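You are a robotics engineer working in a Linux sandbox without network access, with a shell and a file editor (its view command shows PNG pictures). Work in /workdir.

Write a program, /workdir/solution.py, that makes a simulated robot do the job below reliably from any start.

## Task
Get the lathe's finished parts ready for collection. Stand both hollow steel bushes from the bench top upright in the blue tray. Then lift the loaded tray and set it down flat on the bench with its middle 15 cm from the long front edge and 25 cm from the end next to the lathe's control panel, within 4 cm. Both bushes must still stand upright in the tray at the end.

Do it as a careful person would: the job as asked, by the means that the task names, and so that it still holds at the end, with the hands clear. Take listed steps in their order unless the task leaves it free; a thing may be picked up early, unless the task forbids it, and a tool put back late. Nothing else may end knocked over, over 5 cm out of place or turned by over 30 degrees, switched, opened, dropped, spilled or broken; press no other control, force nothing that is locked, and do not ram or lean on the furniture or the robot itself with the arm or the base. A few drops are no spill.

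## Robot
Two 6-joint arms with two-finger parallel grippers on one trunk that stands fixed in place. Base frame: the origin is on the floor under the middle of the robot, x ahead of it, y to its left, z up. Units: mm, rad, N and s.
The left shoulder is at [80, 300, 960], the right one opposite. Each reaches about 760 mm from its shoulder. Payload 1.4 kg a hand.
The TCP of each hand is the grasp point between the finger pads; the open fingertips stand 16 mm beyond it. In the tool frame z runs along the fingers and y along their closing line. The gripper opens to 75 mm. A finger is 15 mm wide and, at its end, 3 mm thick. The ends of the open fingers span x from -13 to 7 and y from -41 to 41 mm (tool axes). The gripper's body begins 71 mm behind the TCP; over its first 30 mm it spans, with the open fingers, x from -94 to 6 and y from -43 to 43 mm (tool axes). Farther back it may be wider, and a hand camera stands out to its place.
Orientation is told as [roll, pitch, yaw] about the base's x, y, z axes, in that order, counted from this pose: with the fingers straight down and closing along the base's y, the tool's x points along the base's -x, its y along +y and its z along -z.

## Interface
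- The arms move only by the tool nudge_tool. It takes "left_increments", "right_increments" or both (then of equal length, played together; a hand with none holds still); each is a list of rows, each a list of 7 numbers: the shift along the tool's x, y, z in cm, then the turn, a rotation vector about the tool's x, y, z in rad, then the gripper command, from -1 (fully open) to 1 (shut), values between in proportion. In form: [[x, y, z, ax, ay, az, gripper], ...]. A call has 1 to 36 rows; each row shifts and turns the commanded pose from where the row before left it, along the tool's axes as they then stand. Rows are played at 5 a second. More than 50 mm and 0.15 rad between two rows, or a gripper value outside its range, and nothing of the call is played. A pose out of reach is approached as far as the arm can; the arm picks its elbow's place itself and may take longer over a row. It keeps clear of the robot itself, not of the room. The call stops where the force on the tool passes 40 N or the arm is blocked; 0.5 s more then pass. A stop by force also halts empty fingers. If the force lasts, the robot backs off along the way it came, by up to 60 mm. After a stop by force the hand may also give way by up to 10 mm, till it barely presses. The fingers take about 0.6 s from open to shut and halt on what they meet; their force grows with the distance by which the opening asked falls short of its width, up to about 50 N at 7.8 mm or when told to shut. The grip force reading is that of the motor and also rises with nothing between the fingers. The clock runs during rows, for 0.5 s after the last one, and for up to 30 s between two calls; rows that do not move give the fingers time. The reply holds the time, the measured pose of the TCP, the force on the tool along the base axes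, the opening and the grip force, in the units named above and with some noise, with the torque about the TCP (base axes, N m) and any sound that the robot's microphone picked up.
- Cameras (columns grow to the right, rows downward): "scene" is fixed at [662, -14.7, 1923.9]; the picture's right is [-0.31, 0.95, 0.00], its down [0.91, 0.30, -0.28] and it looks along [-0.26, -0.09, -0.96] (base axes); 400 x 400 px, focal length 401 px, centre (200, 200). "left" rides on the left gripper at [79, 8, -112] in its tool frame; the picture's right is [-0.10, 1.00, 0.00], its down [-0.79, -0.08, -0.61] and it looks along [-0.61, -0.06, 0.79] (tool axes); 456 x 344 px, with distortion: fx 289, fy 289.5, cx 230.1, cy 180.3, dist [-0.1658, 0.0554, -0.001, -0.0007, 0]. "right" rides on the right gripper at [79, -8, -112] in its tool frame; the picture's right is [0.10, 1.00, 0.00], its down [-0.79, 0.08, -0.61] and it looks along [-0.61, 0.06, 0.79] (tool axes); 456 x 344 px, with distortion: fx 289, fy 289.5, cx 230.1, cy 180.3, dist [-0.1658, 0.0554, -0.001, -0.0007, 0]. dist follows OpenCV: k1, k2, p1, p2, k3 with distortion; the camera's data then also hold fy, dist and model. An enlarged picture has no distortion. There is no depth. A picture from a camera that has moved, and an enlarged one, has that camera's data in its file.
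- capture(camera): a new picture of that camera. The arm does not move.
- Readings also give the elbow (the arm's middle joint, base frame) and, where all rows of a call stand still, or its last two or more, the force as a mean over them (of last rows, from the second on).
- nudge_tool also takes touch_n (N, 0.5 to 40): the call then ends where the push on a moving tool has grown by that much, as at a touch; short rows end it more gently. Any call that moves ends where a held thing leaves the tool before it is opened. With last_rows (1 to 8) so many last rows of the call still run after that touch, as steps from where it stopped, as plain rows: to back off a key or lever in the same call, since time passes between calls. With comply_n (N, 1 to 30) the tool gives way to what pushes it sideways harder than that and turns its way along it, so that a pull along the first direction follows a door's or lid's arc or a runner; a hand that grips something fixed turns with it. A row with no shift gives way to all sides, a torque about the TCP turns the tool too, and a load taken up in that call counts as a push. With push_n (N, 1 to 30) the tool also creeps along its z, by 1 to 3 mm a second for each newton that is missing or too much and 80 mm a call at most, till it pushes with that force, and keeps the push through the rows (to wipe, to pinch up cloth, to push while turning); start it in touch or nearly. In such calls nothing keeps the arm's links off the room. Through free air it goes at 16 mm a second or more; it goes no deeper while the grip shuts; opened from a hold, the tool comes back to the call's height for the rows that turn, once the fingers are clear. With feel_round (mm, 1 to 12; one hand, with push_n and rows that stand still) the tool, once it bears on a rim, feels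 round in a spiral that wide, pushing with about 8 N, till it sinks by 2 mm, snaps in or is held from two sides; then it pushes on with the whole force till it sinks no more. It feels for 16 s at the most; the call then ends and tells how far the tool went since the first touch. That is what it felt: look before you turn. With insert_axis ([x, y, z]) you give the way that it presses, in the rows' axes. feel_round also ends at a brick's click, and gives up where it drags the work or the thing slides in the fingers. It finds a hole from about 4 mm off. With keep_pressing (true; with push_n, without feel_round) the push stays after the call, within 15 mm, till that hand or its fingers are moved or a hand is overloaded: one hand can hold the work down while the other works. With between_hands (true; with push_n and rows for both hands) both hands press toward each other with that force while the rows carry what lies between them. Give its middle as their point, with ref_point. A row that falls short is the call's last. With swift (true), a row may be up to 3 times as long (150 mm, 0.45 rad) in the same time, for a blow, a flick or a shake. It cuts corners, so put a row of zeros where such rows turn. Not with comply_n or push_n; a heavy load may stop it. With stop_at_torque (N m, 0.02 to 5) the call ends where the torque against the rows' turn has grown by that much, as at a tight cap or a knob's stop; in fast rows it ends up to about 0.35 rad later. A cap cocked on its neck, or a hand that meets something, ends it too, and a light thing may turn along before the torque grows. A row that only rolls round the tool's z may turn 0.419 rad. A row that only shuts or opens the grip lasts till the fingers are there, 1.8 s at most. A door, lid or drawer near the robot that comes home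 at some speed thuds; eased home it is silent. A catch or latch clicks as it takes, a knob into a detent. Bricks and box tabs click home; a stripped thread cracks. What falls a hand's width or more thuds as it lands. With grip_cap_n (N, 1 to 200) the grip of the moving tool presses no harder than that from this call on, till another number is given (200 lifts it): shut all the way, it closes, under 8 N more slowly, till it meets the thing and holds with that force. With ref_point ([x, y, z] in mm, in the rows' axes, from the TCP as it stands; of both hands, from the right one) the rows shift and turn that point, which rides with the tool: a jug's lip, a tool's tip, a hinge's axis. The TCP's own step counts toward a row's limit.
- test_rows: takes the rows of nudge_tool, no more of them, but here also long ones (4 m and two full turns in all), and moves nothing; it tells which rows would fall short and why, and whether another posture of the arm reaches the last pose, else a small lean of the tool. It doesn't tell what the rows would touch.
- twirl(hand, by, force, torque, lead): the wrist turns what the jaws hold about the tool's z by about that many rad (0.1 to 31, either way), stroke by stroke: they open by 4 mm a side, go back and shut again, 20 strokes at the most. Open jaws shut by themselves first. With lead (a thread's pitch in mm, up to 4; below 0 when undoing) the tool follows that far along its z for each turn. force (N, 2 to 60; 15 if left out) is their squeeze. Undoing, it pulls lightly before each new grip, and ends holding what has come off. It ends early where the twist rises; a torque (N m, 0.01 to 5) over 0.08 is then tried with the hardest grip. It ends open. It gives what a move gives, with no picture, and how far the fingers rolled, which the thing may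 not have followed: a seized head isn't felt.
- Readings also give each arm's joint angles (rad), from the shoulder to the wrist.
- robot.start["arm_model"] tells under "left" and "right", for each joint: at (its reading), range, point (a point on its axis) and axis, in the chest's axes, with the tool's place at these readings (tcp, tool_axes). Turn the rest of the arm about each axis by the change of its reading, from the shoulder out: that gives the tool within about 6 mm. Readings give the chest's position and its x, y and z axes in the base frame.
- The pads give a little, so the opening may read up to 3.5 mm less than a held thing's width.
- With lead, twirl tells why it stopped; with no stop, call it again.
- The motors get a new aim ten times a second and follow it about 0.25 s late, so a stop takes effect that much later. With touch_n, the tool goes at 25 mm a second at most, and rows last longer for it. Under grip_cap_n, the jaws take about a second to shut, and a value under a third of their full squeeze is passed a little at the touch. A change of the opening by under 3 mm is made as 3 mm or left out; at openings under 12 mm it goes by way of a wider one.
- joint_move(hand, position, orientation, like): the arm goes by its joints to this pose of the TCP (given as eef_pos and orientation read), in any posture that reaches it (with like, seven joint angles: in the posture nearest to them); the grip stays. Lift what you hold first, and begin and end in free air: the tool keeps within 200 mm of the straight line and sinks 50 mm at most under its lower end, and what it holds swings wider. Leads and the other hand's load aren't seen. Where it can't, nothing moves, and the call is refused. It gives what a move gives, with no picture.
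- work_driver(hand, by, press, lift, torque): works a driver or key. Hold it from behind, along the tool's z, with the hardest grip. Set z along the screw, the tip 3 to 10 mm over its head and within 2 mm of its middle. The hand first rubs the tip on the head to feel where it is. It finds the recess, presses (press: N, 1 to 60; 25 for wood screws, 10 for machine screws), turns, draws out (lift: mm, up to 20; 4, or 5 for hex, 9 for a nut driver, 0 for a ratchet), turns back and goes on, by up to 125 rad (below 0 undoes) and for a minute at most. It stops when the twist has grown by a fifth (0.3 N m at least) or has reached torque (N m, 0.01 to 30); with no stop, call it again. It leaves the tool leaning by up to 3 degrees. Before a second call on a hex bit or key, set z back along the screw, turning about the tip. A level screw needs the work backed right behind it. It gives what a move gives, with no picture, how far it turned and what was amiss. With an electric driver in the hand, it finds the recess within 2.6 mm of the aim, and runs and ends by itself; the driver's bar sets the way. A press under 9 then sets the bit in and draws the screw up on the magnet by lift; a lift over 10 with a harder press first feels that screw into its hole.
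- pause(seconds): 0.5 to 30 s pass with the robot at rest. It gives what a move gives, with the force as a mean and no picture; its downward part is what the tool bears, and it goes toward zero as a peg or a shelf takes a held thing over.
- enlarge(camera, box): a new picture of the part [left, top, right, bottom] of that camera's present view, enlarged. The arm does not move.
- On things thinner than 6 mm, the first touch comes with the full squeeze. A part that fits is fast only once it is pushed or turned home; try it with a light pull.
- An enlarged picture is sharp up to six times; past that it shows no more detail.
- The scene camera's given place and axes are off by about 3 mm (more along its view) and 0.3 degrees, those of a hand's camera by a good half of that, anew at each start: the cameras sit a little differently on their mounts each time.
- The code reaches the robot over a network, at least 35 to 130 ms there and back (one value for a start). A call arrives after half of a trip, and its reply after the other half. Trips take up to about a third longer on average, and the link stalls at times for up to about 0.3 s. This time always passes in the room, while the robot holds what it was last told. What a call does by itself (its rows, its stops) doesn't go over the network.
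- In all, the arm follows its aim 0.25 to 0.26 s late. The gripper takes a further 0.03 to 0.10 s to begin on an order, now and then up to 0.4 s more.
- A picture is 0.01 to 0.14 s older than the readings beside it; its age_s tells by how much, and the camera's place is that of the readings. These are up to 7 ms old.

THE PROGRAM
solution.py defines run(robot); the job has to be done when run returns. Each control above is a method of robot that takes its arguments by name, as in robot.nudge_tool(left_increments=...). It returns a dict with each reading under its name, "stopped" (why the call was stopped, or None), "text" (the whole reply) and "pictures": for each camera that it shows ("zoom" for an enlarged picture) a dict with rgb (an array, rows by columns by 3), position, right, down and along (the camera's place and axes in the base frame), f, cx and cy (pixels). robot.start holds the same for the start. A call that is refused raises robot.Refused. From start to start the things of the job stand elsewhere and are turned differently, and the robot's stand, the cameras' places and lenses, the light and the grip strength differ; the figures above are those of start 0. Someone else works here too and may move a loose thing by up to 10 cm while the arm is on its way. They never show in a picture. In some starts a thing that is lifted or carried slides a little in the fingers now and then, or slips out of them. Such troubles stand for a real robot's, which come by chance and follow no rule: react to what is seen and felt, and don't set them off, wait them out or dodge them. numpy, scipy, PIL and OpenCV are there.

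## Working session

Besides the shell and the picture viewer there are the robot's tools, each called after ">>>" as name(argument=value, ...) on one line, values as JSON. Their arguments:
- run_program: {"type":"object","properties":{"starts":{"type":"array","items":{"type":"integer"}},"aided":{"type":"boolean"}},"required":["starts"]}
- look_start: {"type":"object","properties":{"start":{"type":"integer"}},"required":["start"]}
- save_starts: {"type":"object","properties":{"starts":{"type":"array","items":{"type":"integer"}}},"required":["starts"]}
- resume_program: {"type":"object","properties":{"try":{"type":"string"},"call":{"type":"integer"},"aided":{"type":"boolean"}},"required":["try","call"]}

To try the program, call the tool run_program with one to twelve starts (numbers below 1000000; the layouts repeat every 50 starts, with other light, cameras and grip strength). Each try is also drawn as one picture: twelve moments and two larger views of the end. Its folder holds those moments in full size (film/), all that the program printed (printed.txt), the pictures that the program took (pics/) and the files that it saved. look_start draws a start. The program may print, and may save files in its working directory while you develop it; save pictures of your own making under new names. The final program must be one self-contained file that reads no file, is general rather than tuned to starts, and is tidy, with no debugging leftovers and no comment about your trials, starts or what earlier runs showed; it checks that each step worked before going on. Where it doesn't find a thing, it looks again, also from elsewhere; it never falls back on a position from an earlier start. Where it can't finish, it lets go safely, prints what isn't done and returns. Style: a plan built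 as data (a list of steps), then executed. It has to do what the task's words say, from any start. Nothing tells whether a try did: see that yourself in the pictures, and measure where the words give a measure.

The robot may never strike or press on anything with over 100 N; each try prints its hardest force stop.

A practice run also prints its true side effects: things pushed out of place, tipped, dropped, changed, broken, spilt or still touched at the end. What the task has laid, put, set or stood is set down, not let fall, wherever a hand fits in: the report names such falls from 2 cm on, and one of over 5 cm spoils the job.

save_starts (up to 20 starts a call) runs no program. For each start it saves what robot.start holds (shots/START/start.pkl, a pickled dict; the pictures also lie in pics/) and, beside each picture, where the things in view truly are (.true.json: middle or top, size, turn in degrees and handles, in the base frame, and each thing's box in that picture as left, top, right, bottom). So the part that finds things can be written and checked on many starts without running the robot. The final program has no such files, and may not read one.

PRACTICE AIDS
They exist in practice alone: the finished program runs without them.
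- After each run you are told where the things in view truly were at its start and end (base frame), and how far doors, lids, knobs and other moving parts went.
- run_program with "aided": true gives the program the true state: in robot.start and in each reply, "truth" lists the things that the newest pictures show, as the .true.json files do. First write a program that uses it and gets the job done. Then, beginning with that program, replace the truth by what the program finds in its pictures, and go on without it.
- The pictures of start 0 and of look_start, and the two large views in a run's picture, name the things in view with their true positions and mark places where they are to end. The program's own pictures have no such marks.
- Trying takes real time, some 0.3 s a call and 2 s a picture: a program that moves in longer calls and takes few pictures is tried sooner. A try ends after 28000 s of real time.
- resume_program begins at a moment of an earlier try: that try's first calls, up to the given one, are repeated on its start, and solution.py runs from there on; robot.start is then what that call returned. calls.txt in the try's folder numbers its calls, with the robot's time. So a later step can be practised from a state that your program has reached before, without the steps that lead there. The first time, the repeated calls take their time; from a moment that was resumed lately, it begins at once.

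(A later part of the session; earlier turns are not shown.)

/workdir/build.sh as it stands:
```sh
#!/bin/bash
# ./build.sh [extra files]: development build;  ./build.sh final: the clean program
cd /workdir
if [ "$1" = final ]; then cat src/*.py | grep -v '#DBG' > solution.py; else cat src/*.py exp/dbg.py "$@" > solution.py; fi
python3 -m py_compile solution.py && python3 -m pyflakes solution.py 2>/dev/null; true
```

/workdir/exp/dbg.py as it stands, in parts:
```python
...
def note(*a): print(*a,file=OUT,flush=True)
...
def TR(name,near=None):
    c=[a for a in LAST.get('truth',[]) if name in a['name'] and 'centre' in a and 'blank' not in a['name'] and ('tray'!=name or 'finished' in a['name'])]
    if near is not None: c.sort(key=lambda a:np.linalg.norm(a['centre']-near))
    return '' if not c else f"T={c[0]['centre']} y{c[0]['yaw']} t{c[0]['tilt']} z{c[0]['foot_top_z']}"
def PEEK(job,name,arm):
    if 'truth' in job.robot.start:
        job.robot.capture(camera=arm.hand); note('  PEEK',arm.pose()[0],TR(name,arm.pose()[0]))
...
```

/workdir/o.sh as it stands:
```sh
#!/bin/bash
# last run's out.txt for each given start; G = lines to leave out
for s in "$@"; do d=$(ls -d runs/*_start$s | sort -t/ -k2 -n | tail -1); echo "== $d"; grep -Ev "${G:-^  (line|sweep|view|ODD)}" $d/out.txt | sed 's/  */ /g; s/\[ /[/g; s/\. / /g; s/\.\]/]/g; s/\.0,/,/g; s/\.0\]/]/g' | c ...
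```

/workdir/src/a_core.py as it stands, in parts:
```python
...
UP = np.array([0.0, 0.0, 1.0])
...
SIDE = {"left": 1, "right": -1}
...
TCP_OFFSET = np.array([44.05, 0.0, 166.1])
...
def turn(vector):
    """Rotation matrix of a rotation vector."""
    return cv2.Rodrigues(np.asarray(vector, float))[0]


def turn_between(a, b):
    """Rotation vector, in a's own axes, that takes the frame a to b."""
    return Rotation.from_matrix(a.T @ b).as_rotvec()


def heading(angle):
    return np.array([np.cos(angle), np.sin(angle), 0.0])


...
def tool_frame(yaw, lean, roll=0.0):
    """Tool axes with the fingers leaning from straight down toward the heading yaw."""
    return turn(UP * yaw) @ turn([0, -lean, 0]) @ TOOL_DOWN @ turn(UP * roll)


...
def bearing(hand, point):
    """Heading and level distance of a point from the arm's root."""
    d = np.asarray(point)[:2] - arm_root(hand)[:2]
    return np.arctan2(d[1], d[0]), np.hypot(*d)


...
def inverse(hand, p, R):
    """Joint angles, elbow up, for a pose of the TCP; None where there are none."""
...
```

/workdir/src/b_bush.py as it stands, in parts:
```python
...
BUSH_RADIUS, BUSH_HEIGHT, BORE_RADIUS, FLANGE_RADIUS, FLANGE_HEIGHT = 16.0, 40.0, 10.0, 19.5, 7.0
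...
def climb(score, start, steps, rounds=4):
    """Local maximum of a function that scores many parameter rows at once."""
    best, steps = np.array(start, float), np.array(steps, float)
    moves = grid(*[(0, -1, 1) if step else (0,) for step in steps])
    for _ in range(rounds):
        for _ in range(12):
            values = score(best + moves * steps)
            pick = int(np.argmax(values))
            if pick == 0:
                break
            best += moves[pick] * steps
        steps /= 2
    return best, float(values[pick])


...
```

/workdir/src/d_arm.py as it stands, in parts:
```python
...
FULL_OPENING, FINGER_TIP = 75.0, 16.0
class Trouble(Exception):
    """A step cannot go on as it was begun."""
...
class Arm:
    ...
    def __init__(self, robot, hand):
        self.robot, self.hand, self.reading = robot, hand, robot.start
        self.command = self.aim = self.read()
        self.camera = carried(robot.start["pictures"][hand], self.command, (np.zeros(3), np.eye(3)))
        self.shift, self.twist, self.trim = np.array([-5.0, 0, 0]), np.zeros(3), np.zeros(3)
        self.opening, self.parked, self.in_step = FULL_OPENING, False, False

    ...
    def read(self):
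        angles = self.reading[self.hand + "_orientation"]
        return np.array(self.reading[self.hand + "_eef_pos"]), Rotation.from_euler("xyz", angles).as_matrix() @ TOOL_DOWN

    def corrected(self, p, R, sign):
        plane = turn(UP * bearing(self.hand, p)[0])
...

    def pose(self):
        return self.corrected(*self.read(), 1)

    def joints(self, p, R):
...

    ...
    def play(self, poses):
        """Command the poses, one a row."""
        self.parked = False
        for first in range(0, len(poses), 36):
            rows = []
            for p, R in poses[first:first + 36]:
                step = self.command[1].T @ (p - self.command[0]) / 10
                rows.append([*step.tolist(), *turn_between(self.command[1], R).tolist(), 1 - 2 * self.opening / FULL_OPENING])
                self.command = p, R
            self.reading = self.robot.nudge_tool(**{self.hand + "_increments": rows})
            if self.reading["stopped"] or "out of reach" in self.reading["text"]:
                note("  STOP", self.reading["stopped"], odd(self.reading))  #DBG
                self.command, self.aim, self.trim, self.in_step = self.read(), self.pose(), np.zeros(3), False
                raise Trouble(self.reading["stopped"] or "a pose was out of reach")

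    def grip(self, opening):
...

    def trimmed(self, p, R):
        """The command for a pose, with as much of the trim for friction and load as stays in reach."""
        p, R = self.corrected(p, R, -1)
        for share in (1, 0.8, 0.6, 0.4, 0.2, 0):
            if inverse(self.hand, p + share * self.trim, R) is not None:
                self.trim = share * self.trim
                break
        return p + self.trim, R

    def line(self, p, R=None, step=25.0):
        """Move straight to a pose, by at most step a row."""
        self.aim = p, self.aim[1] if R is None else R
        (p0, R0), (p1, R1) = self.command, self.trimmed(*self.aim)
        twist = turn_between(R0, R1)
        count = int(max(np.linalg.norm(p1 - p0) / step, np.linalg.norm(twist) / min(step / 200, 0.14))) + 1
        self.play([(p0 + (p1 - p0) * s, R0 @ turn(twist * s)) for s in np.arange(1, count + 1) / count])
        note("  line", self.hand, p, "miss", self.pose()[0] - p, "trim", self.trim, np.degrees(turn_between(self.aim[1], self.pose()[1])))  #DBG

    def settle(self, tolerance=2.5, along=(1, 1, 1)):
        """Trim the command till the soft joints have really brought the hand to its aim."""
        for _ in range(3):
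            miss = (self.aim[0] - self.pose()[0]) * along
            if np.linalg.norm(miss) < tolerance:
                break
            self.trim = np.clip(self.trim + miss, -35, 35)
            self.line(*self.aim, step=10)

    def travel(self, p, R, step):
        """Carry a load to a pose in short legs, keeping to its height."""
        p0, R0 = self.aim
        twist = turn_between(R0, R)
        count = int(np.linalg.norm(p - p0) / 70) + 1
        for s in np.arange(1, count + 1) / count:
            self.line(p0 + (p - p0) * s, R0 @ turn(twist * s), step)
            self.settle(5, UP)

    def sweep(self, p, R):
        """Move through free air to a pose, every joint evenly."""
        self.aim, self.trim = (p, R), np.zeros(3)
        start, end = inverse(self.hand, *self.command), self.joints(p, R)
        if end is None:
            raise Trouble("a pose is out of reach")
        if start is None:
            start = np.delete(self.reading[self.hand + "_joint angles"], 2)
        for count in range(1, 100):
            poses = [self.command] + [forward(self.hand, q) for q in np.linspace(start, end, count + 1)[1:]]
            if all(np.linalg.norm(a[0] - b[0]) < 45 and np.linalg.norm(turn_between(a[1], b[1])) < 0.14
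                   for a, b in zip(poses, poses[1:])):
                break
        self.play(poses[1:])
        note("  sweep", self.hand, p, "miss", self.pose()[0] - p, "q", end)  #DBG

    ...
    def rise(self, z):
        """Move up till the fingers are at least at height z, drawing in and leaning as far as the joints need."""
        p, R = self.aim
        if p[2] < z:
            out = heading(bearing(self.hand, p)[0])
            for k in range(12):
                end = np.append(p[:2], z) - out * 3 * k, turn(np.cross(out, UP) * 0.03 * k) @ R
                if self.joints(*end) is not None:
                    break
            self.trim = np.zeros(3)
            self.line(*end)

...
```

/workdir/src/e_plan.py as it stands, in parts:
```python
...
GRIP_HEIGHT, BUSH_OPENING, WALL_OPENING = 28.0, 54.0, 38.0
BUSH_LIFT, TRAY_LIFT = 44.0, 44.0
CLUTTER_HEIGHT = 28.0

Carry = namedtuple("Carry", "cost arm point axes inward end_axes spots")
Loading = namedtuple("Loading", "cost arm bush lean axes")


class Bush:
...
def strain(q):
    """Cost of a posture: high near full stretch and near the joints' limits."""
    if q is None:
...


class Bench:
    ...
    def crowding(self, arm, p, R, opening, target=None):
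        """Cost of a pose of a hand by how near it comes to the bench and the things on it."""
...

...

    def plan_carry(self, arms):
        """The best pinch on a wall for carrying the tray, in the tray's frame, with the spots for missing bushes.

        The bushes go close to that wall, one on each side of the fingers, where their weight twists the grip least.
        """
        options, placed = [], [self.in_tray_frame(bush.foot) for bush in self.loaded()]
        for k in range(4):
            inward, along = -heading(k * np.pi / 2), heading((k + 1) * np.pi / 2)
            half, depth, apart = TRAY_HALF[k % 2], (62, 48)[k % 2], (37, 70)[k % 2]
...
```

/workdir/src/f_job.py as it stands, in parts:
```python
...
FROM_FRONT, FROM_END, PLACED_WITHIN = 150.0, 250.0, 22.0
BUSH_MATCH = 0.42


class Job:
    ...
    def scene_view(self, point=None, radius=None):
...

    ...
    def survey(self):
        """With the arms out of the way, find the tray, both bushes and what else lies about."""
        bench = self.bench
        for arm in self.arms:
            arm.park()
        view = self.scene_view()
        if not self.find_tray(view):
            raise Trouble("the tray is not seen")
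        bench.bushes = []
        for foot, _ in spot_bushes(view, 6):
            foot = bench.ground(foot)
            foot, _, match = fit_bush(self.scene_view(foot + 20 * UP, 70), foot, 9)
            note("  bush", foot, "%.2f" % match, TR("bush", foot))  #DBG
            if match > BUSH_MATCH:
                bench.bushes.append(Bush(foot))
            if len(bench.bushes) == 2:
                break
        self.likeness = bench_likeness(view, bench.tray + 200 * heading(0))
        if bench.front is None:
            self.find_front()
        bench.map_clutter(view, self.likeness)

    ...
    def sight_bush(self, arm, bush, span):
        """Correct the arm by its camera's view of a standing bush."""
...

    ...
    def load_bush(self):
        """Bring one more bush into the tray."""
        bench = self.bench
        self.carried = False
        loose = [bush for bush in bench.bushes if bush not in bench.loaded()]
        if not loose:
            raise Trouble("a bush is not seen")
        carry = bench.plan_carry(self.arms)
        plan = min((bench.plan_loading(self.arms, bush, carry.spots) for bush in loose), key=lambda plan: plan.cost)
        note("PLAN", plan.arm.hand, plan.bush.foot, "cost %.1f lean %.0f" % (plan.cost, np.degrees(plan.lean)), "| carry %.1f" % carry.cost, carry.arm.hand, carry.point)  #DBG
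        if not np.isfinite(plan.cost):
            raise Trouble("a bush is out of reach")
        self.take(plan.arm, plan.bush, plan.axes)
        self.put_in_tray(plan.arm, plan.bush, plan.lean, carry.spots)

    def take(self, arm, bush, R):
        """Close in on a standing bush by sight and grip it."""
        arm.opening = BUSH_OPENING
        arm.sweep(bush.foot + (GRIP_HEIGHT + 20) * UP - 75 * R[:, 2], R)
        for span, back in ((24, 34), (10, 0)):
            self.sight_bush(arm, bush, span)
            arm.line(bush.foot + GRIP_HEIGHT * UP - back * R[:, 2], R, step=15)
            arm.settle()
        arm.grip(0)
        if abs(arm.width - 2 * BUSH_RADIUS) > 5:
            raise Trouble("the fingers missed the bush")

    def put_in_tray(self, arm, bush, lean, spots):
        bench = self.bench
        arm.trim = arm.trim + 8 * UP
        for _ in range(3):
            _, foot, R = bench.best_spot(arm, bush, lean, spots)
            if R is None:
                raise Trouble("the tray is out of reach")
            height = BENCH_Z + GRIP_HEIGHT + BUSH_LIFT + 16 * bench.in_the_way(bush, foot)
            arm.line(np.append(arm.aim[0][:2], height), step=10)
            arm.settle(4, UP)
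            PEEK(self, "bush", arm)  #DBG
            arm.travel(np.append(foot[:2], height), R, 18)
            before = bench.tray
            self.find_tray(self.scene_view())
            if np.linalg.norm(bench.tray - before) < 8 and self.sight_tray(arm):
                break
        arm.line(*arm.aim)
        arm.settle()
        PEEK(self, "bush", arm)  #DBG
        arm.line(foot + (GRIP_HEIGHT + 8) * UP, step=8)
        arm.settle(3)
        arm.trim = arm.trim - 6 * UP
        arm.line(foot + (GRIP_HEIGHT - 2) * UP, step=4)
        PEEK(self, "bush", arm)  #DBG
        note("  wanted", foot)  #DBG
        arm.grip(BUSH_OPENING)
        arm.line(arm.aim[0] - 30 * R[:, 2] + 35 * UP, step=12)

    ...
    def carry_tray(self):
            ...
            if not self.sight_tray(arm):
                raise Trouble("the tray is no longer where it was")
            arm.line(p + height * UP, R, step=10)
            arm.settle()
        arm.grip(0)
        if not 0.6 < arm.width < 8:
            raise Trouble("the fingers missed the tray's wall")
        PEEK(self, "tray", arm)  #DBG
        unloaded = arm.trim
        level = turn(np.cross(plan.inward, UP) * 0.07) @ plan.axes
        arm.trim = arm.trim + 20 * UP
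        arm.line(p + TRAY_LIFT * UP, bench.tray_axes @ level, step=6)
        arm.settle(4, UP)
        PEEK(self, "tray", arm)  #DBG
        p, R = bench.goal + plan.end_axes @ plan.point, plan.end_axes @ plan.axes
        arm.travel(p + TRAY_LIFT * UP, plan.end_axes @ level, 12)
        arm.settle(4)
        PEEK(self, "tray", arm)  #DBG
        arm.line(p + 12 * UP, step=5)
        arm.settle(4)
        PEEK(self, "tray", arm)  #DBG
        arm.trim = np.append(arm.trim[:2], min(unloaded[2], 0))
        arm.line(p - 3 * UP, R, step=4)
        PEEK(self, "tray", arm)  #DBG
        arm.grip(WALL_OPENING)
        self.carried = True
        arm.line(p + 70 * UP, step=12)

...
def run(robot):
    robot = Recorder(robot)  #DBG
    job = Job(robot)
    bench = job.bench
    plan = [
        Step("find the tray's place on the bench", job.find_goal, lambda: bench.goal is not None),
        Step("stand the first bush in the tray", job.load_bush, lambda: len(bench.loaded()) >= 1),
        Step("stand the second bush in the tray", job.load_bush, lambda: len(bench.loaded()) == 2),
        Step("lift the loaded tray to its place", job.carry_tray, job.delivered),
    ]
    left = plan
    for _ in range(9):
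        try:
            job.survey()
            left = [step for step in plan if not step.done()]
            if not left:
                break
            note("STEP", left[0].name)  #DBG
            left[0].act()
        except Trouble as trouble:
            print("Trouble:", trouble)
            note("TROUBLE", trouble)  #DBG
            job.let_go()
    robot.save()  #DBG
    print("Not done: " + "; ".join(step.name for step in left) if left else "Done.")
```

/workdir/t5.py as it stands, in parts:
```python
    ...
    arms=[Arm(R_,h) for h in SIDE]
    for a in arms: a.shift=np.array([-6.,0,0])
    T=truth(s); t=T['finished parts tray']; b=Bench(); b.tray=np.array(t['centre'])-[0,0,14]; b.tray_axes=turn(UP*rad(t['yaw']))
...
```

```bash
cd /workdir; G='^  view' ./o.sh 1
```

```text
== runs/015_start1
 line left [306.1 301.2 985 ] miss [0 -0.5 -5 ] trim [0 0 0] [0 0.8 -0 ]
 sweep left [174.1 544.7 1020 ] miss [0.1 -0.1 -1 ] q [-1.1 -0.1 1.7 1.2 1.6 -0 ]
 line right [306.8 -300 985 ] miss [-1.5 -0.3 -4.6] trim [0 0 0] [-0 0.8 0.1]
 sweep right [174.1 -544.7 1020 ] miss [-0.6 0.3 -1.3] q [-1.1 -0.1 1.7 1.2 1.6 -0 ]
 tray [408.7 -56.4 880 ] 90.0 match 0.98 share 0.86 T=[404, -60, 894] y-90.0 t0 z[880, 908]
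 bush [572.6 87.8 880 ] 0.74 T=[567, 83, 900] y58.0 t0 z[880, 920]
 bush [474.1 -337.5 880 ] 0.83 T=[467, -342, 900] y-106.0 t0 z[880, 920]
 front 180.0 [338.6 -88.6 880 ] 554.7922227482211
STEP find the tray's place on the bench
 end [576.3 66.8 880 ] 0.4637089546423383
 sweep left [436.7 451.3 965 ] miss [-2.4 2.6 2.9] q [-0.4 0.6 1.1 1.3 1.5 -0.4]
 end by hand -2.0000000000000027 [568 444.9 880 ] 210.5417122942796 -7.18241424663737
 goal [487.6 202.7 880 ]
 line left [436.7 451.3 985 ] miss [-1.2 1.5 3.3] trim [0 0 0] [-0.4 -0.5 -0 ]
 sweep left [174.1 544.7 1020 ] miss [0.7 0.1 -1.9] q [-1.1 -0.1 1.7 1.2 1.6 -0 ]
 tray [408.7 -56.4 880 ] 90.0 match 0.98 share 0.86 T=[404, -60, 894] y-90.0 t0 z[880, 908]
 bush [572.6 87.8 880 ] 0.74 T=[567, 83, 900] y58.0 t0 z[880, 920]
 bush [474.1 -337.5 880 ] 0.82 T=[467, -342, 900] y-106.0 t0 z[880, 920]
STEP stand the first bush in the tray
PLAN right [474.1 -337.5 880 ] cost 3.1 lean 38 | carry 14.6 left [0 83.5 23.5]
 sweep right [428.7 -333.4 987.5] miss [1.5 1.5 1.9] q [-0.1 -0 1.9 0.6 1.6 -0 ]
 sight bush [-3.2 -17 28.8] [0 0 0] 0.11 T=[418, -386, 900] y-108.0 t0 z[880, 920]
TROUBLE the bush is no longer where it was
 grip 54.0 54.0 0.0
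 sweep right [174.1 -544.7 1020 ] miss [0.9 1.8 -5.2] q [-1.1 -0.1 1.7 1.2 1.6 -0 ]
 tray [408.6 -56.3 880 ] 90.0 match 0.98 share 0.84 T=[404, -60, 894] y-90.0 t0 z[880, 908]
 bush [572.6 87.8 880 ] 0.75 T=[567, 83, 900] y58.0 t0 z[880, 920]
 bush [410.6 -394.5 880 ] 0.81 T=[403, -399, 900] y-108.0 t0 z[880, 920]
STEP stand the first bush in the tray
PLAN left [572.6 87.8 880 ] cost 3.1 lean 38 | carry 14.6 left [0 83.5 23.5]
 sweep left [530.4 105.2 987.5] miss [-5.1 2.7 3.2] q [0.4 0.5 1.2 0.7 1.6 0 ]
 sight bush [-7.6 -2.9 3.7] [1.8 0.4 0 ] 0.49 T=[567, 83, 900] y58.0 t0 z[880, 920]
 learn left [-1.1 8.3 -4.8] [-1.5 -1.1 0 ]
 line left [553.5 95.7 935 ] miss [-2.3 3.2 2.4] trim [0 0 0] [0.1 0.1 -0.2]
 line left [553.5 95.7 935 ] miss [0.5 0.2 -1.2] trim [2.3 -3.2 -2.4] [0.1 0.2 -0.1]
 sight bush [-2.6 0.4 -0.1] [0.8 -1.7 0 ] 0.46 T=[567, 83, 900] y58.0 t0 z[880, 920]
 learn left [2.6 10.2 -4.4] [-2.8 0.1 0 ]
 line left [572.6 87.8 908 ] miss [-1 -0.3 -0.9] trim [2.3 -3.2 -2.4] [0.2 0.8 -0.4]
 grip 0 31.1 57.6
 line left [572.6 87.8 952 ] miss [-2.5 -0.1 -0.5] trim [2.3 -3.2 5.6] [-0.1 1.4 -0.1]
 PEEK [570.1 87.7 951.5] T=[563, 84, 943] y58.0 t1 z[922, 963]
 line left [522.4 69.2 952 ] miss [-2.9 0.5 -8.1] trim [2.3 -3.2 5.6] [-0.1 2.6 0.9]
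 line left [522.4 69.2 952 ] miss [-4.5 1.2 -7.5] trim [2.3 -3.2 13.6] [-0.3 3.1 1 ]
 line left [522.4 69.2 952 ] miss [-2.6 -0 4.2] trim [2.3 -3.2 21.1] [-0.1 2.6 0.7]
 line left [472.2 50.7 952 ] miss [0.5 -1.6 7.5] trim [2.3 -3.2 21.1] [-0.4 2.3 1 ]
 line left [472.2 50.7 952 ] miss [-1.8 -0.2 -0.3] trim [2.3 -3.2 13.6] [-0.6 2.8 1.1]
 line left [422 32.2 952 ] miss [0.8 -3.8 2.3] trim [2.3 -3.2 13.6] [-0.3 1.9 0.8]
 line left [371.7 13.7 952 ] miss [0.6 -4.9 3 ] trim [2.3 -3.2 13.6] [-0.3 1.5 1.2]
 tray [408.6 -56.5 880 ] 85.0 match 0.93 share 0.82 T=[404, -60, 894] y-90.0 t0 z[880, 908]
 sight tray [4.6 -2.1 1.2] [-1.1 0.1 -1 ] 0.44 T=[404, -60, 894] y-90.0 t0 z[880, 908]
 learn left [-1.4 7.4 -5.6] [-2 0.8 1.1]
 line left [371.7 13.7 952 ] miss [-2.5 -3.5 2.4] trim [2.3 -3.2 13.6] [-1.2 1.4 1.4]
 line left [371.7 13.7 952 ] miss [0.9 0.6 0.8] trim [4.8 0.3 11.1] [-1.2 1.3 1.3]
 PEEK [372.6 14.3 952.8] T=[366, 11, 942] y86.0 t1 z[922, 963]
 line left [371.7 13.7 920 ] miss [0.2 1.4 5.8] trim [4.8 0.3 11.1] [-0.8 0.9 1 ]
 line left [371.7 13.7 920 ] miss [0.1 -0.2 3.2] trim [4.6 -1.1 5.3] [-0.5 0.7 0.7]
 line left [371.7 13.7 920 ] miss [0.8 0.1 1.4] trim [4.5 -0.9 2 ] [-0.4 0.6 0.7]
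 line left [371.7 13.7 910 ] miss [1.6 -0.7 6.6] trim [4.5 -0.9 -4 ] [0 0.2 0.8]
 PEEK [373.3 13 916.6] T=[368, 10, 904] y85.0 t0 z[884, 924]
 wanted [371.7 13.7 884 ]
 grip 54.0 54.0 0.0
 line left [353.6 11.3 968.8] miss [4.4 1.3 -11.2] trim [4.5 -0.9 -4 ] [-0.5 0.6 0.5]
 line left [353.6 11.3 985 ] miss [-0.9 1.7 -6.9] trim [0 0 0] [-0.4 0.7 0.3]
 sweep left [174.1 544.7 1020 ] miss [1 3.6 -0.6] q [-1.1 -0.1 1.7 1.2 1.6 0 ]
 tray [408.8 -56.4 880 ] 90.0 match 0.93 share 0.84 T=[404, -60, 894] y-90.0 t0 z[880, 908]
 bush [373.6 14.2 884 ] 0.81 T=[367, 10, 904] y85.0 t0 z[884, 924]
 bush [410.5 -394.6 880 ] 0.81 T=[403, -399, 900] y-108.0 t0 z[880, 920]
STEP stand the second bush in the tray
PLAN right [410.5 -394.6 880 ] cost 3.4 lean 38 | carry 14.7 left [0.2 83.5 23.5]
 sweep right [366.4 -382.7 987.5] miss [2.1 0.1 -0.8] q [-0.3 -0.2 2.1 0.6 1.6 -0 ]
 sight bush [-11.9 -3.2 6.3] [-0.6 -0.1 0 ] 0.57 T=[403, -399, 900] y-108.0 t0 z[880, 920]
 learn right [6.2 5.2 -6 ] [0.6 0.3 0 ]
 line right [390.5 -389.2 935 ] miss [0.9 0.7 3.2] trim [0 0 0] [-0.2 -0.3 0.5]
 line right [390.5 -389.2 935 ] miss [0.4 -0.8 0.3] trim [-0.9 -0.7 -3.2] [0.1 -0.2 0.5]
 sight bush [1.8 -1.9 -1.8] [-0 -1.5 0 ] 0.51 T=[403, -399, 900] y-108.0 t0 z[880, 920]
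 learn right [5.4 6.9 -3.7] [0.2 1.7 -0 ]
 line right [410.5 -394.6 908 ] miss [-0.1 -1 -0.2] trim [-0.9 -0.7 -3.2] [0.2 -0.1 0.2]
 grip 0 31.3 57.4
 line right [410.5 -394.6 952 ] miss [-7.3 1.4 -8.4] trim [-0.9 -0.7 4.8] [-0 2.7 -0 ]
 line right [410.5 -394.6 952 ] miss [-6.7 1.1 -0.2] trim [-0.9 -0.7 13.2] [-0 2.6 -0 ]
 PEEK [403.8 -393.5 951.8] T=[396, -396, 945] y-108.0 t3 z[924, 966]
 line right [400.8 -327.6 952 ] miss [-2.4 -0 6.9] trim [-0.9 -0.7 13.2] [-0.1 1.6 -0.3]
 line right [400.8 -327.6 952 ] miss [-5.8 0.3 0.3] trim [-0.9 -0.7 6.3] [0 2.3 -0.4]
 line right [391.1 -260.5 952 ] miss [-4.5 -0.1 0.1] trim [-0.9 -0.7 6.3] [-0 1.5 -0.6]
 line right [381.4 -193.5 952 ] miss [-6.6 -1 -1.3] trim [-0.9 -0.7 6.3] [-0 1.7 -0.6]
 line right [371.7 -126.4 952 ] miss [-7.3 -3.6 -0.5] trim [-0.9 -0.7 6.3] [-0.1 1.6 -0.8]
 tray [408.6 -56.3 880 ] 95.0 match 0.88 share 0.74 T=[404, -60, 894] y-90.0 t0 z[880, 908]
 sight tray [-0.3 8.4 -3.4] [0.7 0.2 0.9] 0.38 T=[404, -60, 894] y-90.0 t0 z[880, 908]
 learn right [1.6 0.4 -0.2] [-0.5 1.9 -1 ]
 line right [371.7 -126.4 952 ] miss [-6.8 -5.9 0.4] trim [-0.9 -0.7 6.3] [0.7 1.1 -0.7]
 line right [371.7 -126.4 952 ] miss [-1.5 -1.7 -2.2] trim [5.9 5.1 5.9] [1 1.4 -0.9]
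 line right [371.7 -126.4 952 ] miss [1.5 1.9 1.1] trim [7.4 6.8 8.1] [0.5 1.1 -0.8]
 line right [371.7 -126.4 952 ] miss [1.3 2 1.2] trim [6 4.9 6.9] [0.5 1.1 -0.8]
 PEEK [373 -124.4 953.2] T=[372, -130, 943] y-103.0 t1 z[922, 964]
 line right [371.7 -126.4 920 ] miss [2 3 5] trim [6 4.9 6.9] [0.2 0.8 -0.6]
 line right [371.7 -126.4 920 ] miss [-0.8 0.3 -1.9] trim [4 2 1.9] [0.5 1.1 -0.8]
 line right [371.7 -126.4 910 ] miss [4.2 2.5 3.6] trim [4 2 -4.1] [-0.3 -0.4 -0.1]
 PEEK [375.9 -123.8 913.6] T=[375, -129, 904] y-103.0 t1 z[884, 925]
 wanted [371.7 -126.4 884 ]
 grip 54.0 54.3 0.1
 line right [353.8 -122.9 968.8] miss [2.7 1.4 -9.5] trim [4 2 -4.1] [-0.1 0.8 -0.7]
 line right [353.8 -122.9 985 ] miss [-0.8 0 -5.5] trim [0 0 0] [-0 0.8 -0.7]
 sweep right [174.1 -544.7 1020 ] miss [-1.8 -2.8 -3.6] q [-1.1 -0.1 1.8 1.2 1.6 -0 ]
 tray [408.9 -56.4 880 ] 90.0 match 0.88 share 0.80 T=[404, -60, 894] y-90.0 t0 z[880, 908]
 bush [373.6 14.2 884 ] 0.81 T=[367, 10, 904] y85.0 t0 z[884, 924]
 bush [381.8 -124.5 884 ] 0.81 T=[375, -129, 904] y-103.0 t0 z[884, 924]
STEP lift the loaded tray to its place
CARRY left 15.2 [0.8 83.5 23.5] lean 25 [0 0 0]
 sweep left [325.4 -55.5 973.5] miss [0.5 4.2 -0.3] q [0.9 0.5 1.2 1.1 1.3 -0.6]
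 sight tray [3.3 -3.7 -2.3] [-0.1 -0.3 0 ] 0.45 T=[404, -60, 894] y-90.0 t0 z[880, 908]
 learn left [-5.9 7.3 -3.3] [-2.2 1.1 1 ]
 line left [325.4 -55.5 939.5] miss [1 0.3 5.1] trim [0 0 0] [-0.3 -0.3 -0.1]
 line left [325.4 -55.5 939.5] miss [1.6 0.9 0.4] trim [-1 -0.3 -5.1] [-0.3 -0.3 -0.1]
 sight tray [0.2 -0.5 0.1] [-0 -0 0] 0.41 T=[404, -60, 894] y-90.0 t0 z[880, 908]
 learn left [-6.4 7.5 -3.4] [-2.1 1.1 1 ]
 line left [325.4 -55.5 903.5] miss [0.6 -0.1 2 ] trim [-1 -0.3 -5.1] [-0.3 -0.2 0 ]
 grip 0 2.7 57.7
 PEEK [330.2 -57.1 905.5] T=[409, -61, 894] y-90.0 t0 z[880, 908]
 line left [325.4 -55.5 947.5] miss [-10.5 12.2 -14.1] trim [-1 -0.3 14.9] [4.4 4.3 -1.8]
 line left [325.4 -55.5 947.5] miss [-10.6 11.5 1.7] trim [-1 -0.3 29 ] [4.5 4.3 -1.8]
 PEEK [314.8 -43.9 949.2] T=[392, -47, 929] y-90.0 t7 z[897, 961]
 line left [345 9.3 947.5] miss [-13.1 8.1 6.8] trim [-1 -0.3 29 ] [4.4 3.8 -2.1]
 line left [345 9.3 947.5] miss [-14 8.9 0.1] trim [-1 -0.3 22.2] [4.4 3.8 -2.1]
 line left [364.7 74.1 947.5] miss [-11.1 6.3 1.9] trim [-1 -0.3 22.2] [4.1 2.7 -2.2]
 line left [384.4 138.9 947.5] miss [-12 4.8 3.1] trim [-1 -0.3 22.2] [4.3 2.2 -2.5]
 line left [404.1 203.6 947.5] miss [-16.4 5 6.4] trim [-1 -0.3 22.2] [4.1 1.7 -2.6]
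 line left [404.1 203.6 947.5] miss [-14.5 4.6 5.4] trim [-1 -0.3 15.8] [3.7 1.7 -2.4]
 line left [404.1 203.6 947.5] miss [-15.9 5.1 -1.1] trim [-1 -0.3 10.3] [4 1.7 -2.5]
 line left [404.1 203.6 947.5] miss [-1 -0.3 -3.1] trim [14.9 -5.4 11.4] [4.1 1.7 -2.3]
 PEEK [403.1 203.3 944.4] T=[486, 198, 929] y-89.0 t5 z[905, 954]
 line left [404.1 203.6 915.5] miss [1.9 -0.5 1.7] trim [14.9 -5.4 11.4] [3.5 1.6 -2.1]
 PEEK [406 203.1 917.2] T=[489, 197, 903] y-89.0 t5 z[880, 926]
 line left [404.1 203.6 900.5] miss [19.5 -4.9 1.2] trim [14.9 -5.4 -5.1] [-1.5 0.3 1.1]
 PEEK [423.5 198.7 901.7] T=[509, 190, 894] y-90.0 t0 z[880, 909]
 grip 38.0 37.5 0.0
 line left [404.1 203.6 973.5] miss [16.2 -4.6 -10.7] trim [14.9 -5.4 -5.1] [0.5 0.3 0.1]
 line left [404.1 203.6 985 ] miss [4 -1.6 -1.2] trim [0 0 0] [-0.3 0.2 0.4]
 sweep left [174.1 544.7 1020 ] miss [1.8 0.5 -1.9] q [-1.1 -0.1 1.7 1.2 1.6 0 ]
 tray [515.9 196.1 880 ] 90.0 match 0.83 share 0.84 T=[510, 190, 894] y-90.0 t0 z[880, 908]
 bush [487.4 125.9 884 ] 0.77 T=[482, 121, 904] y-102.0 t0 z[884, 924]
 bush [479 264.6 884 ] 0.81 T=[474, 260, 904] y85.0 t0 z[884, 924]
STEP lift the loaded tray to its place
CARRY left 15.4 [-0.4 83.5 23.5] lean 25 [0 0 0]
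 sweep left [432.4 195.1 973.5] miss [-0.7 3.5 1.5] q [0.2 0.4 1.3 1.3 1.2 -1.3]
 sight tray [-9 0.4 -3.1] [0.8 0.5 -0.7] 0.48 T=[510, 190, 894] y-90.0 t0 z[880, 908]
 learn left [1.3 10.7 -0.2] [-2.8 0.4 1.7]
 line left [432.4 195.1 939.5] miss [1.4 0.2 0.7] trim [0 0 0] [-0 0 -0.2]
 sight tray [0.1 -1.1 -0.4] [-0.2 -0.2 -0.1] 0.42 T=[510, 190, 894] y-90.0 t0 z[880, 908]
 learn left [1.1 11.6 0.1] [-2.7 0.6 1.8]
 line left [432.4 195.1 903.5] miss [3.2 0.6 5.2] trim [0 0 0] [-0.5 0 0 ]
 line left [432.4 195.1 903.5] miss [-0.3 0.4 -2 ] trim [-3.2 -0.6 -5.2] [-0.2 0.1 0.1]
 grip 0 2.7 57.8
 PEEK [438.6 193.4 901.2] T=[515, 189, 894] y-90.0 t0 z[880, 908]
 line left [432.4 195.1 947.5] miss [-16 5.8 -8.8] trim [-3.2 -0.6 14.8] [5 1.3 -2.6]
 line left [432.4 195.1 947.5] miss [-16.2 5.7 -0.2] trim [-3.2 -0.6 23.6] [5.1 1.3 -2.6]
 PEEK [416.2 200.8 947.2] T=[491, 196, 930] y-89.0 t7 z[904, 957]
 line left [404.1 201.8 947.5] miss [-14.9 4.8 7.3] trim [-3.2 -0.6 23.6] [5 1.3 -2.6]
 line left [404.1 201.8 947.5] miss [-15.3 4.8 -0.1] trim [-3.2 -0.6 16.3] [4.8 1.2 -2.5]
 line left [404.1 201.8 947.5] miss [-2.9 0.4 2.1] trim [12.1 -5.4 16.4] [4.1 1.1 -2.3]
 PEEK [401.2 202.2 949.5] T=[476, 198, 935] y-89.0 t5 z[910, 959]
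 line left [404.1 201.8 915.5] miss [-1.6 0 7.5] trim [12.1 -5.4 16.4] [3.8 1 -2.2]
 line left [404.1 201.8 915.5] miss [1 -0.6 0.5] trim [13.7 -5.4 9 ] [3.4 0.8 -2 ]
 PEEK [405.1 201.2 915.9] T=[480, 196, 902] y-89.0 t5 z[880, 925]
 line left [404.1 201.8 900.5] miss [20.9 -5.8 2 ] trim [13.7 -5.4 -5.2] [-1.6 0 1.2]
 PEEK [424.9 196 902.4] T=[501, 189, 895] y-90.0 t1 z[880, 910]
 grip 38.0 37.5 0.1
 line left [404.1 201.8 973.5] miss [14.5 -4.3 -10.2] trim [13.7 -5.4 -5.2] [0.6 0.4 -0.1]
 line left [404.1 201.8 985 ] miss [2 -0.6 -3.3] trim [0 0 0] [0.7 0.5 -0.1]
 sweep left [174.1 544.7 1020 ] miss [3.7 1.7 -0.2] q [-1.1 -0.1 1.8 1.2 1.6 0 ]
 tray [507 194.8 880 ] 90.0 match 0.83 share 0.81 T=[501, 189, 894] y-90.0 t0 z[880, 908]
 bush [479 124.8 884 ] 0.77 T=[473, 120, 904] y-103.0 t0 z[884, 924]
 bush [471.5 263.8 884 ] 0.80 T=[466, 260, 904] y84.0 t0 z[884, 924]
```

```bash
cd /workdir; python3 - <<'EOF'
s=open('/workdir/src/d_arm.py').read()
a=s.index('    def trimmed('); b=s.index('    def travel(')
s=s[:a]+'''    def trimmed(self, p, R):
        """The command for a pose, with as much of the trim for friction and load as stays in reach."""
        p, R = self.corrected(p, R, -1)
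        for share in np.arange(0, 1.01, 0.1):
            trim = self.trim * [[1 - share, 1 - share, 1], [1, 1, 1]]
            for part in (1, 0.5, 0) if share > 0.95 else (1,):
                if inverse(self.hand, p + part * trim[0], turn(part * trim[1]) @ R) is not None:
                    self.trim = part * trim
                    return p + self.trim[0], turn(self.trim[1]) @ R
        raise Trouble("a pose is out of reach")

    def line(self, p, R=None, step=25.0):
        """Move straight to a pose, by at most step a row."""
        if R is not None:
            self.trim = self.trim @ turn(UP * Rotation.from_matrix(R @ self.aim[1].T).as_rotvec()[2]).T
        self.aim = p, self.aim[1] if R is None else R
        (p0, R0), (p1, R1) = self.command, self.trimmed(*self.aim)
        twist = turn_between(R0, R1)
        count = int(max(np.linalg.norm(p1 - p0) / step, np.linalg.norm(twist) / min(step / 200, 0.14))) + 1
        self.play([(p0 + (p1 - p0) * s, R0 @ turn(twist * s)) for s in np.arange(1, count + 1) / count])
        note("  line", self.hand, p, "miss", self.miss()[0], np.degrees(self.miss()[1]), "trim", self.trim[0], np.degrees(self.trim[1]), "q3 %.2f" % self.reading[self.hand + "_joint angles"][3])  #DBG

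    def miss(self):
        """The shift and the turn that the hand lacks of its aim."""
        p, R = self.pose()
        return np.array([self.aim[0] - p, Rotation.from_matrix(self.aim[1] @ R.T).as_rotvec()])

    def settle(self, tolerance=2.5, along=(1, 1, 1), turning=False):
        """Trim the command till the soft joints have really brought the hand to its aim."""
        for _ in range(3):
            miss = self.miss() * [along, [turning] * 3]
            if np.linalg.norm(miss * [[1], [100]]) < tolerance:
                break
            self.trim = np.clip(self.trim + miss, [[-40], [-0.25]], [[40], [0.25]])
            self.line(*self.aim, step=10)

'''+s[b:]
s=s.replace("np.array([-5.0, 0, 0]), np.zeros(3), np.zeros(3)","np.zeros(3), np.zeros(3), np.zeros((2, 3))")
s=s.replace("self.read(), self.pose(), np.zeros(3), False","self.read(), self.pose(), np.zeros((2, 3)), False").replace("(p, R), np.zeros(3)\n","(p, R), np.zeros((2, 3))\n").replace("self.trim = np.zeros(3)\n","self.trim = np.zeros((2, 3))\n")
open('/workdir/src/d_arm.py','w').write(s)

s=open('/workdir/src/e_plan.py').read()
s=s.replace('''Loading = namedtuple("Loading", "cost arm bush lean axes")
''','''Loading = namedtuple("Loading", "cost arm bush lean axes")
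Pull = namedtuple("Pull", "cost arm offset axes stroke")
''')
s=s.replace("CLUTTER_HEIGHT = 28.0","CLUTTER_HEIGHT, EASY_REACH, PRESS = 28.0, 630.0, 14.0")
s=s.replace('''    def plan_carry(self, arms):''','''    def plan_pull(self, arms, bush):
        """The best way to lay the shut fingers, turned flat, over a far bush's top and draw it nearer.

        They have to bear on its far rim; on the near rim alone they would tip it over.
        """
        arm = min(arms, key=lambda arm: bearing(arm.hand, bush.foot)[1])
        azimuth, reach = bearing(arm.hand, bush.foot)
        options = []
        for beyond, side, yaw, lean in product((24, 20, 16, 13, 10), (1, -1), (0, 0.12, 0.24), np.radians(np.arange(52, 85, 2))):
            R = tool_frame(azimuth - side * yaw, lean, side * np.pi / 2)
            offset = heading(azimuth) * beyond + UP * (BUSH_HEIGHT + 3) - FINGER_TIP * R[:, 2]
            cost = max(strain(arm.joints(bush.foot + offset + z * UP, R)) for z in (-PRESS, 18))
            if np.isfinite(cost):
                cost += ((24 - beyond) / 3) ** 2 + ((lean - 1) / 0.15) ** 2 + self.crowding(arm, bush.foot + offset, R, 0, bush) / 3
                options.append(Pull(cost, arm, offset, R, None))
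        best = None
        for option in sorted(options, key=lambda option: option.cost)[:12]:
            for angle, length in product(np.radians(np.arange(-40, 41, 10)), (30, 50, 70, 90, 110)):
                stroke = -heading(azimuth + angle) * length
                way = np.linspace(bush.foot, bush.foot + stroke, 8)[1:]
                gaps = self.gaps(way, bush).min(0) - FLANGE_RADIUS
                cost = option.cost + (np.maximum(20 - gaps.min(), 0) / 5) ** 3 + np.maximum(45 - gaps[-1], 0) / 5 + 3 * angle ** 2
                cost += abs(bearing(arm.hand, way[-1])[1] - EASY_REACH + 10) / 6
                if best is None or cost < best.cost:
                    cost += max(self.crowding(arm, foot + option.offset, option.axes, 0, bush) for foot in way[::2]) / 3
                    if best is None or cost < best.cost:
                        best = option._replace(cost=cost, stroke=stroke)
        if best is None:
            raise Trouble("a bush is out of reach")
        return best

    def plan_carry(self, arms):''')
open('/workdir/src/e_plan.py','w').write(s)

s=open('/workdir/src/f_job.py').read()
s=s.replace('''        if not np.isfinite(plan.cost):
            raise Trouble("a bush is out of reach")
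''','''        if plan.cost > 14 and min(bearing(hand, plan.bush.foot)[1] for hand in SIDE) > EASY_REACH + 15:
            return self.pull_nearer(plan.bush)
        if not np.isfinite(plan.cost):
            raise Trouble("a bush is out of reach")
''')
s=s.replace('''    def take(self, arm, bush, R):''','''    def pull_nearer(self, bush):
        """Slide a bush that stands too far off for a grip toward the robot, with the fingers pressing on its top."""
        arm = self.bench.plan_pull(self.arms, bush).arm
        arm.shift, arm.twist, arm.opening = np.zeros(3), np.zeros(3), 0.0
        _, _, offset, R, stroke = self.bench.plan_pull(self.arms, bush)
        out = heading(bearing(arm.hand, bush.foot)[0])
        arm.sweep(bush.foot + offset - 60 * out + 45 * UP, R)
        self.sight_bush(arm, bush, 24)
        arm.line(bush.foot + offset - 45 * out + 26 * UP, step=10)
        arm.settle()
        self.sight_bush(arm, bush, 10)
        cost, _, offset, R2, stroke = self.bench.plan_pull([arm], bush)
        note("PULL r %.0f cost %.1f beyond %.0f lean %.0f" % (bearing(arm.hand, bush.foot)[1], cost, (offset + 16 * R2[:, 2]) @ out, np.degrees(np.arccos(-R2[2, 2]))), stroke, np.degrees(turn_between(R, R2)), arm.joints(bush.foot + offset, R2))  #DBG
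        arm.line(bush.foot + offset + 18 * UP, R2, step=8)
        arm.settle(3)
        SHOT(self, bush, arm)  #DBG
        arm.line(bush.foot + offset - PRESS * UP, step=5)
        SHOT(self, bush, arm)  #DBG
        for _ in range(3):
            arm.line(arm.aim[0] + stroke / 3, step=5)
            SHOT(self, bush, arm)  #DBG
        arm.line(arm.aim[0] + 70 * UP, step=10)

    def take(self, arm, bush, R):''')
s=s.replace("arm.trim = arm.trim + 8 * UP","arm.trim[0] += 12 * UP").replace("arm.trim = arm.trim - 6 * UP","arm.trim[0] -= 6 * UP")
a=s.index('        unloaded = arm.trim'); b=s.index('        arm.grip(WALL_OPENING)\n        self.carried')
s=s[:a]+'''        pushed, raising = -arm.miss()[0] * [1, 1, 0] @ bench.tray_axes, np.cross(plan.inward, UP)
        level = turn(raising * GRIP_GIVE) @ plan.axes
        bend = bench.tray_axes @ raising * WRIST_GIVE
        arm.trim += [np.cross(bend, R @ TCP_OFFSET) + 20 * UP, bend]
        arm.line(p + 8 * UP, bench.tray_axes @ level, step=5)
        PEEK(self, "tray", arm)  #DBG
        arm.line(p + TRAY_LIFT * UP, step=6)
        arm.settle(5, turning=True)
        PEEK(self, "tray", arm)  #DBG
        p, R = bench.goal + plan.end_axes @ plan.point, plan.end_axes @ plan.axes
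        arm.travel(p + TRAY_LIFT * UP, plan.end_axes @ level, 12)
        arm.settle(5, turning=True)
        PEEK(self, "tray", arm)  #DBG
        arm.line(p + 10 * UP, step=5)
        arm.settle(5)
        PEEK(self, "tray", arm)  #DBG
        arm.trim[:] = 0
        arm.line(p - plan.end_axes @ pushed - 6 * UP, R, step=4)
        PEEK(self, "tray", arm)  #DBG
'''+s[b:]
s=s.replace("BUSH_MATCH = 0.42","BUSH_MATCH = 0.42\nGRIP_GIVE, WRIST_GIVE = 0.07, 0.085  # rad by which the loaded tray tips in the pinch and bends the wrist")
s=s.replace("for _ in range(9):","for _ in range(12):")
open('/workdir/src/f_job.py','w').write(s)
s=open('/workdir/exp/dbg.py').read()
s+='''SHOTS=[]
def SHOT(job,bush,arm):
    if 'truth' in job.robot.start:
        v=job.scene_view(bush.middle,90); SHOTS.append((v,arm.pose(),bush.foot)); pickle.dump(SHOTS,open('shots.pkl','wb'))
        job.robot.capture(camera=arm.hand) if not TR('bush',bush.foot) else None
        p,R=arm.pose(); note('  SHOT tip',p+16*R[:,2],'F',arm.reading[arm.hand+'_contact_force'],TR('bush',bush.foot))
'''
open('/workdir/exp/dbg.py','w').write(s)
EOF
cat >> t5.py <<'EOF'
    for p in P:
        if p.cost>14:
            t0=time.time(); q=b.plan_pull(arms,p.bush); out=heading(bearing(q.arm.hand,p.bush.foot)[0])
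            print('     PULL c%.0f beyond %.0f lean %.0f'%(q.cost,(q.offset+16*q.axes[:,2])@out,np.degrees(np.arccos(-q.axes[2,2]))),q.stroke,'%.0f'%bearing(q.arm.hand,p.bush.foot+q.stroke)[1],np.round(100*q.arm.joints(p.bush.foot+q.offset,q.axes)),'%.1f'%(time.time()-t0))
EOF
sed -i 's/a.shift=np.array(\[-6.,0,0\])/pass/' t5.py; python3 t5.py | grep -B1 PULL | grep -v '^--' | cut -c1-100 | paste - - | sed 's/ [lr] [0-9]* \[.*| / /; s/  */ /g'; ./build.sh
```

```text
4 l r719 cinf l20; r r444 c3 l28; 0.2 0.4	 PULL c3 beyond 24 lean 66 [-85. 70. -0.] 616 [ 33. 111. 91. -1. 178. 167.] 0.2
8 l r769 cinf l20; r r601 c6 l45; 0.1 0.2	 PULL c23 beyond 20 lean 78 [-109. 13. -0.] 659 [ 12. 143. 46. -11. 180. 162.] 0.2
13 l r758 cinf l20; r r499 c3 l40; 0.2 0.3	 PULL c39 beyond 20 lean 70 [-32. -62. -0.] 697 [ 36. 129. 61. 2. 165. 160.] 0.3
16 l r697 cinf l20; r r449 c2 l32; 0.2 0.3	 PULL c2 beyond 24 lean 60 [-52. 73. -0.] 621 [ 42. 103. 97. 12. 177. 169.] 0.2
20 l r731 cinf l20; r r634 c10 l53; 0.2 0.2	 PULL c4 beyond 24 lean 70 [-103. 39. -0.] 621 [ 36. 117. 86. -9. 179. 165.] 0.2
21 l r670 c15 l55; r r465 c3 l40; 0.1 0.4	 PULL c0 beyond 24 lean 58 [-50. 6. -0.] 620 [ 20. 94. 110. 9. 164. -153.] 0.2
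23 l r735 cinf l20; r r477 c5 l35; 0.1 0.3	 PULL c5 beyond 24 lean 70 [-102. 40. -0.] 627 [ 16. 120. 79. -7. 165. 160.] 0.2
24 l r715 cinf l20; r r391 c3 l38; 0.1 0.3	 PULL c3 beyond 24 lean 64 [-84. 32. -0.] 625 [ 35. 110. 88. 5. 178. 167.] 0.2
26 l r729 cinf l20; r r535 c3 l38; 0.1 0.3	 PULL c3 beyond 24 lean 68 [-107. 26. -0.] 619 [ 24. 116. 83. -3. 179. 166.] 0.2
29 l r712 cinf l20; r r592 c3 l45; 0.2 0.2	 PULL c2 beyond 24 lean 64 [-89. 16. -0.] 622 [ 18. 108. 92. 3. 136. -167.] 0.2
30 l r714 cinf l20; r r329 c2 l32; 0.1 0.4	 PULL c2 beyond 24 lean 64 [-86. 28. -0.] 624 [ 31. 109. 90. 4. 178. 167.] 0.2
31 l r771 cinf l20; r r362 c2 l38; 0.1 0.4	 PULL c26 beyond 20 lean 80 [-107. 24. -0.] 661 [ 22. 146. 44. -15. 181. 161.] 0.2
32 l r732 cinf l20; r r419 c3 l38; 0.1 0.3	 PULL c4 beyond 24 lean 70 [-109. 18. -0.] 622 [ 16. 117. 85. -9. 179. 165.] 0.2
33 l r682 c32 l58; r r413 c2 l38; 0.1 0.3	 PULL c1 beyond 24 lean 58 [-56. 41. -0.] 617 [ 33. 97. 104. 12. 151. -161.] 0.2
38 l r680 c31 l58; r r493 c3 l38; 0.2 0.3	 PULL c1 beyond 24 lean 58 [-60. 36. -0.] 621 [ 10. 99. 100. 14. 164. -153.] 0.2
39 l r645 c11 l53; l r932 cinf l20; 0.1 0.1	 PULL c45 beyond 16 lean 82 [-76. -79. -0.] 698 [ 10. 151. 36. -16. 181. 160.] 0.2
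41 l r732 cinf l20; r r378 c2 l30; 0.1 0.4	 PULL c4 beyond 24 lean 70 [-103. 39. -0.] 622 [ 36. 117. 85. -9. 135. -165.] 0.2
43 l r776 cinf l20; r r504 c2 l38; 0.1 0.3	 PULL c34 beyond 16 lean 80 [-108. 19. -0.] 666 [ 18. 148. 40. -13. 181. 161.] 0.2
```

```bash
cd /workdir; python3 - <<'EOF'
s=open('/workdir/src/e_plan.py').read()
s=s.replace('''    def plan_pull(self, arms, bush):''','''    def plan_pull(self, arm, bush):''').replace('''        arm = min(arms, key=lambda arm: bearing(arm.hand, bush.foot)[1])
''','').replace('''        best = None
        for option in sorted(options, key=lambda option: option.cost)[:12]:''','''        best = Pull(np.inf, arm, None, None, None)
        for option in sorted(options, key=lambda option: option.cost)[:12]:''').replace('''                if best is None or cost < best.cost:
                    cost += max(self.crowding(arm, foot + option.offset, option.axes, 0, bush) for foot in way[::2]) / 3
                    if best is None or cost < best.cost:
                        best = option._replace(cost=cost, stroke=stroke)
        if best is None:
            raise Trouble("a bush is out of reach")
        return best''','''                if cost < best.cost:
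                    cost += max(self.crowding(arm, foot + option.offset, option.axes, 0, bush) for foot in way[::2]) / 3
                    best = min(best, option._replace(cost=cost, stroke=stroke), key=lambda option: option.cost)
        return best''').replace("azimuth, reach = bearing(arm.hand, bush.foot)","azimuth = bearing(arm.hand, bush.foot)[0]")
open('/workdir/src/e_plan.py','w').write(s)
s=open('/workdir/src/f_job.py').read()
s=s.replace('''        arm = self.bench.plan_pull(self.arms, bush).arm
        arm.shift, arm.twist, arm.opening = np.zeros(3), np.zeros(3), 0.0
        _, _, offset, R, stroke = self.bench.plan_pull(self.arms, bush)
''','''        for arm in self.arms:
            arm.shift, arm.twist = np.zeros(3), np.zeros(3)
        cost, arm, offset, R, stroke = min((self.bench.plan_pull(arm, bush) for arm in self.arms), key=lambda plan: plan.cost)
        if not np.isfinite(cost):
            raise Trouble("a bush is out of reach")
        arm.opening = 0.0
''').replace("self.bench.plan_pull([arm], bush)","self.bench.plan_pull(arm, bush)")
open('/workdir/src/f_job.py','w').write(s)
EOF
./build.sh
```

```text
(no output)
```

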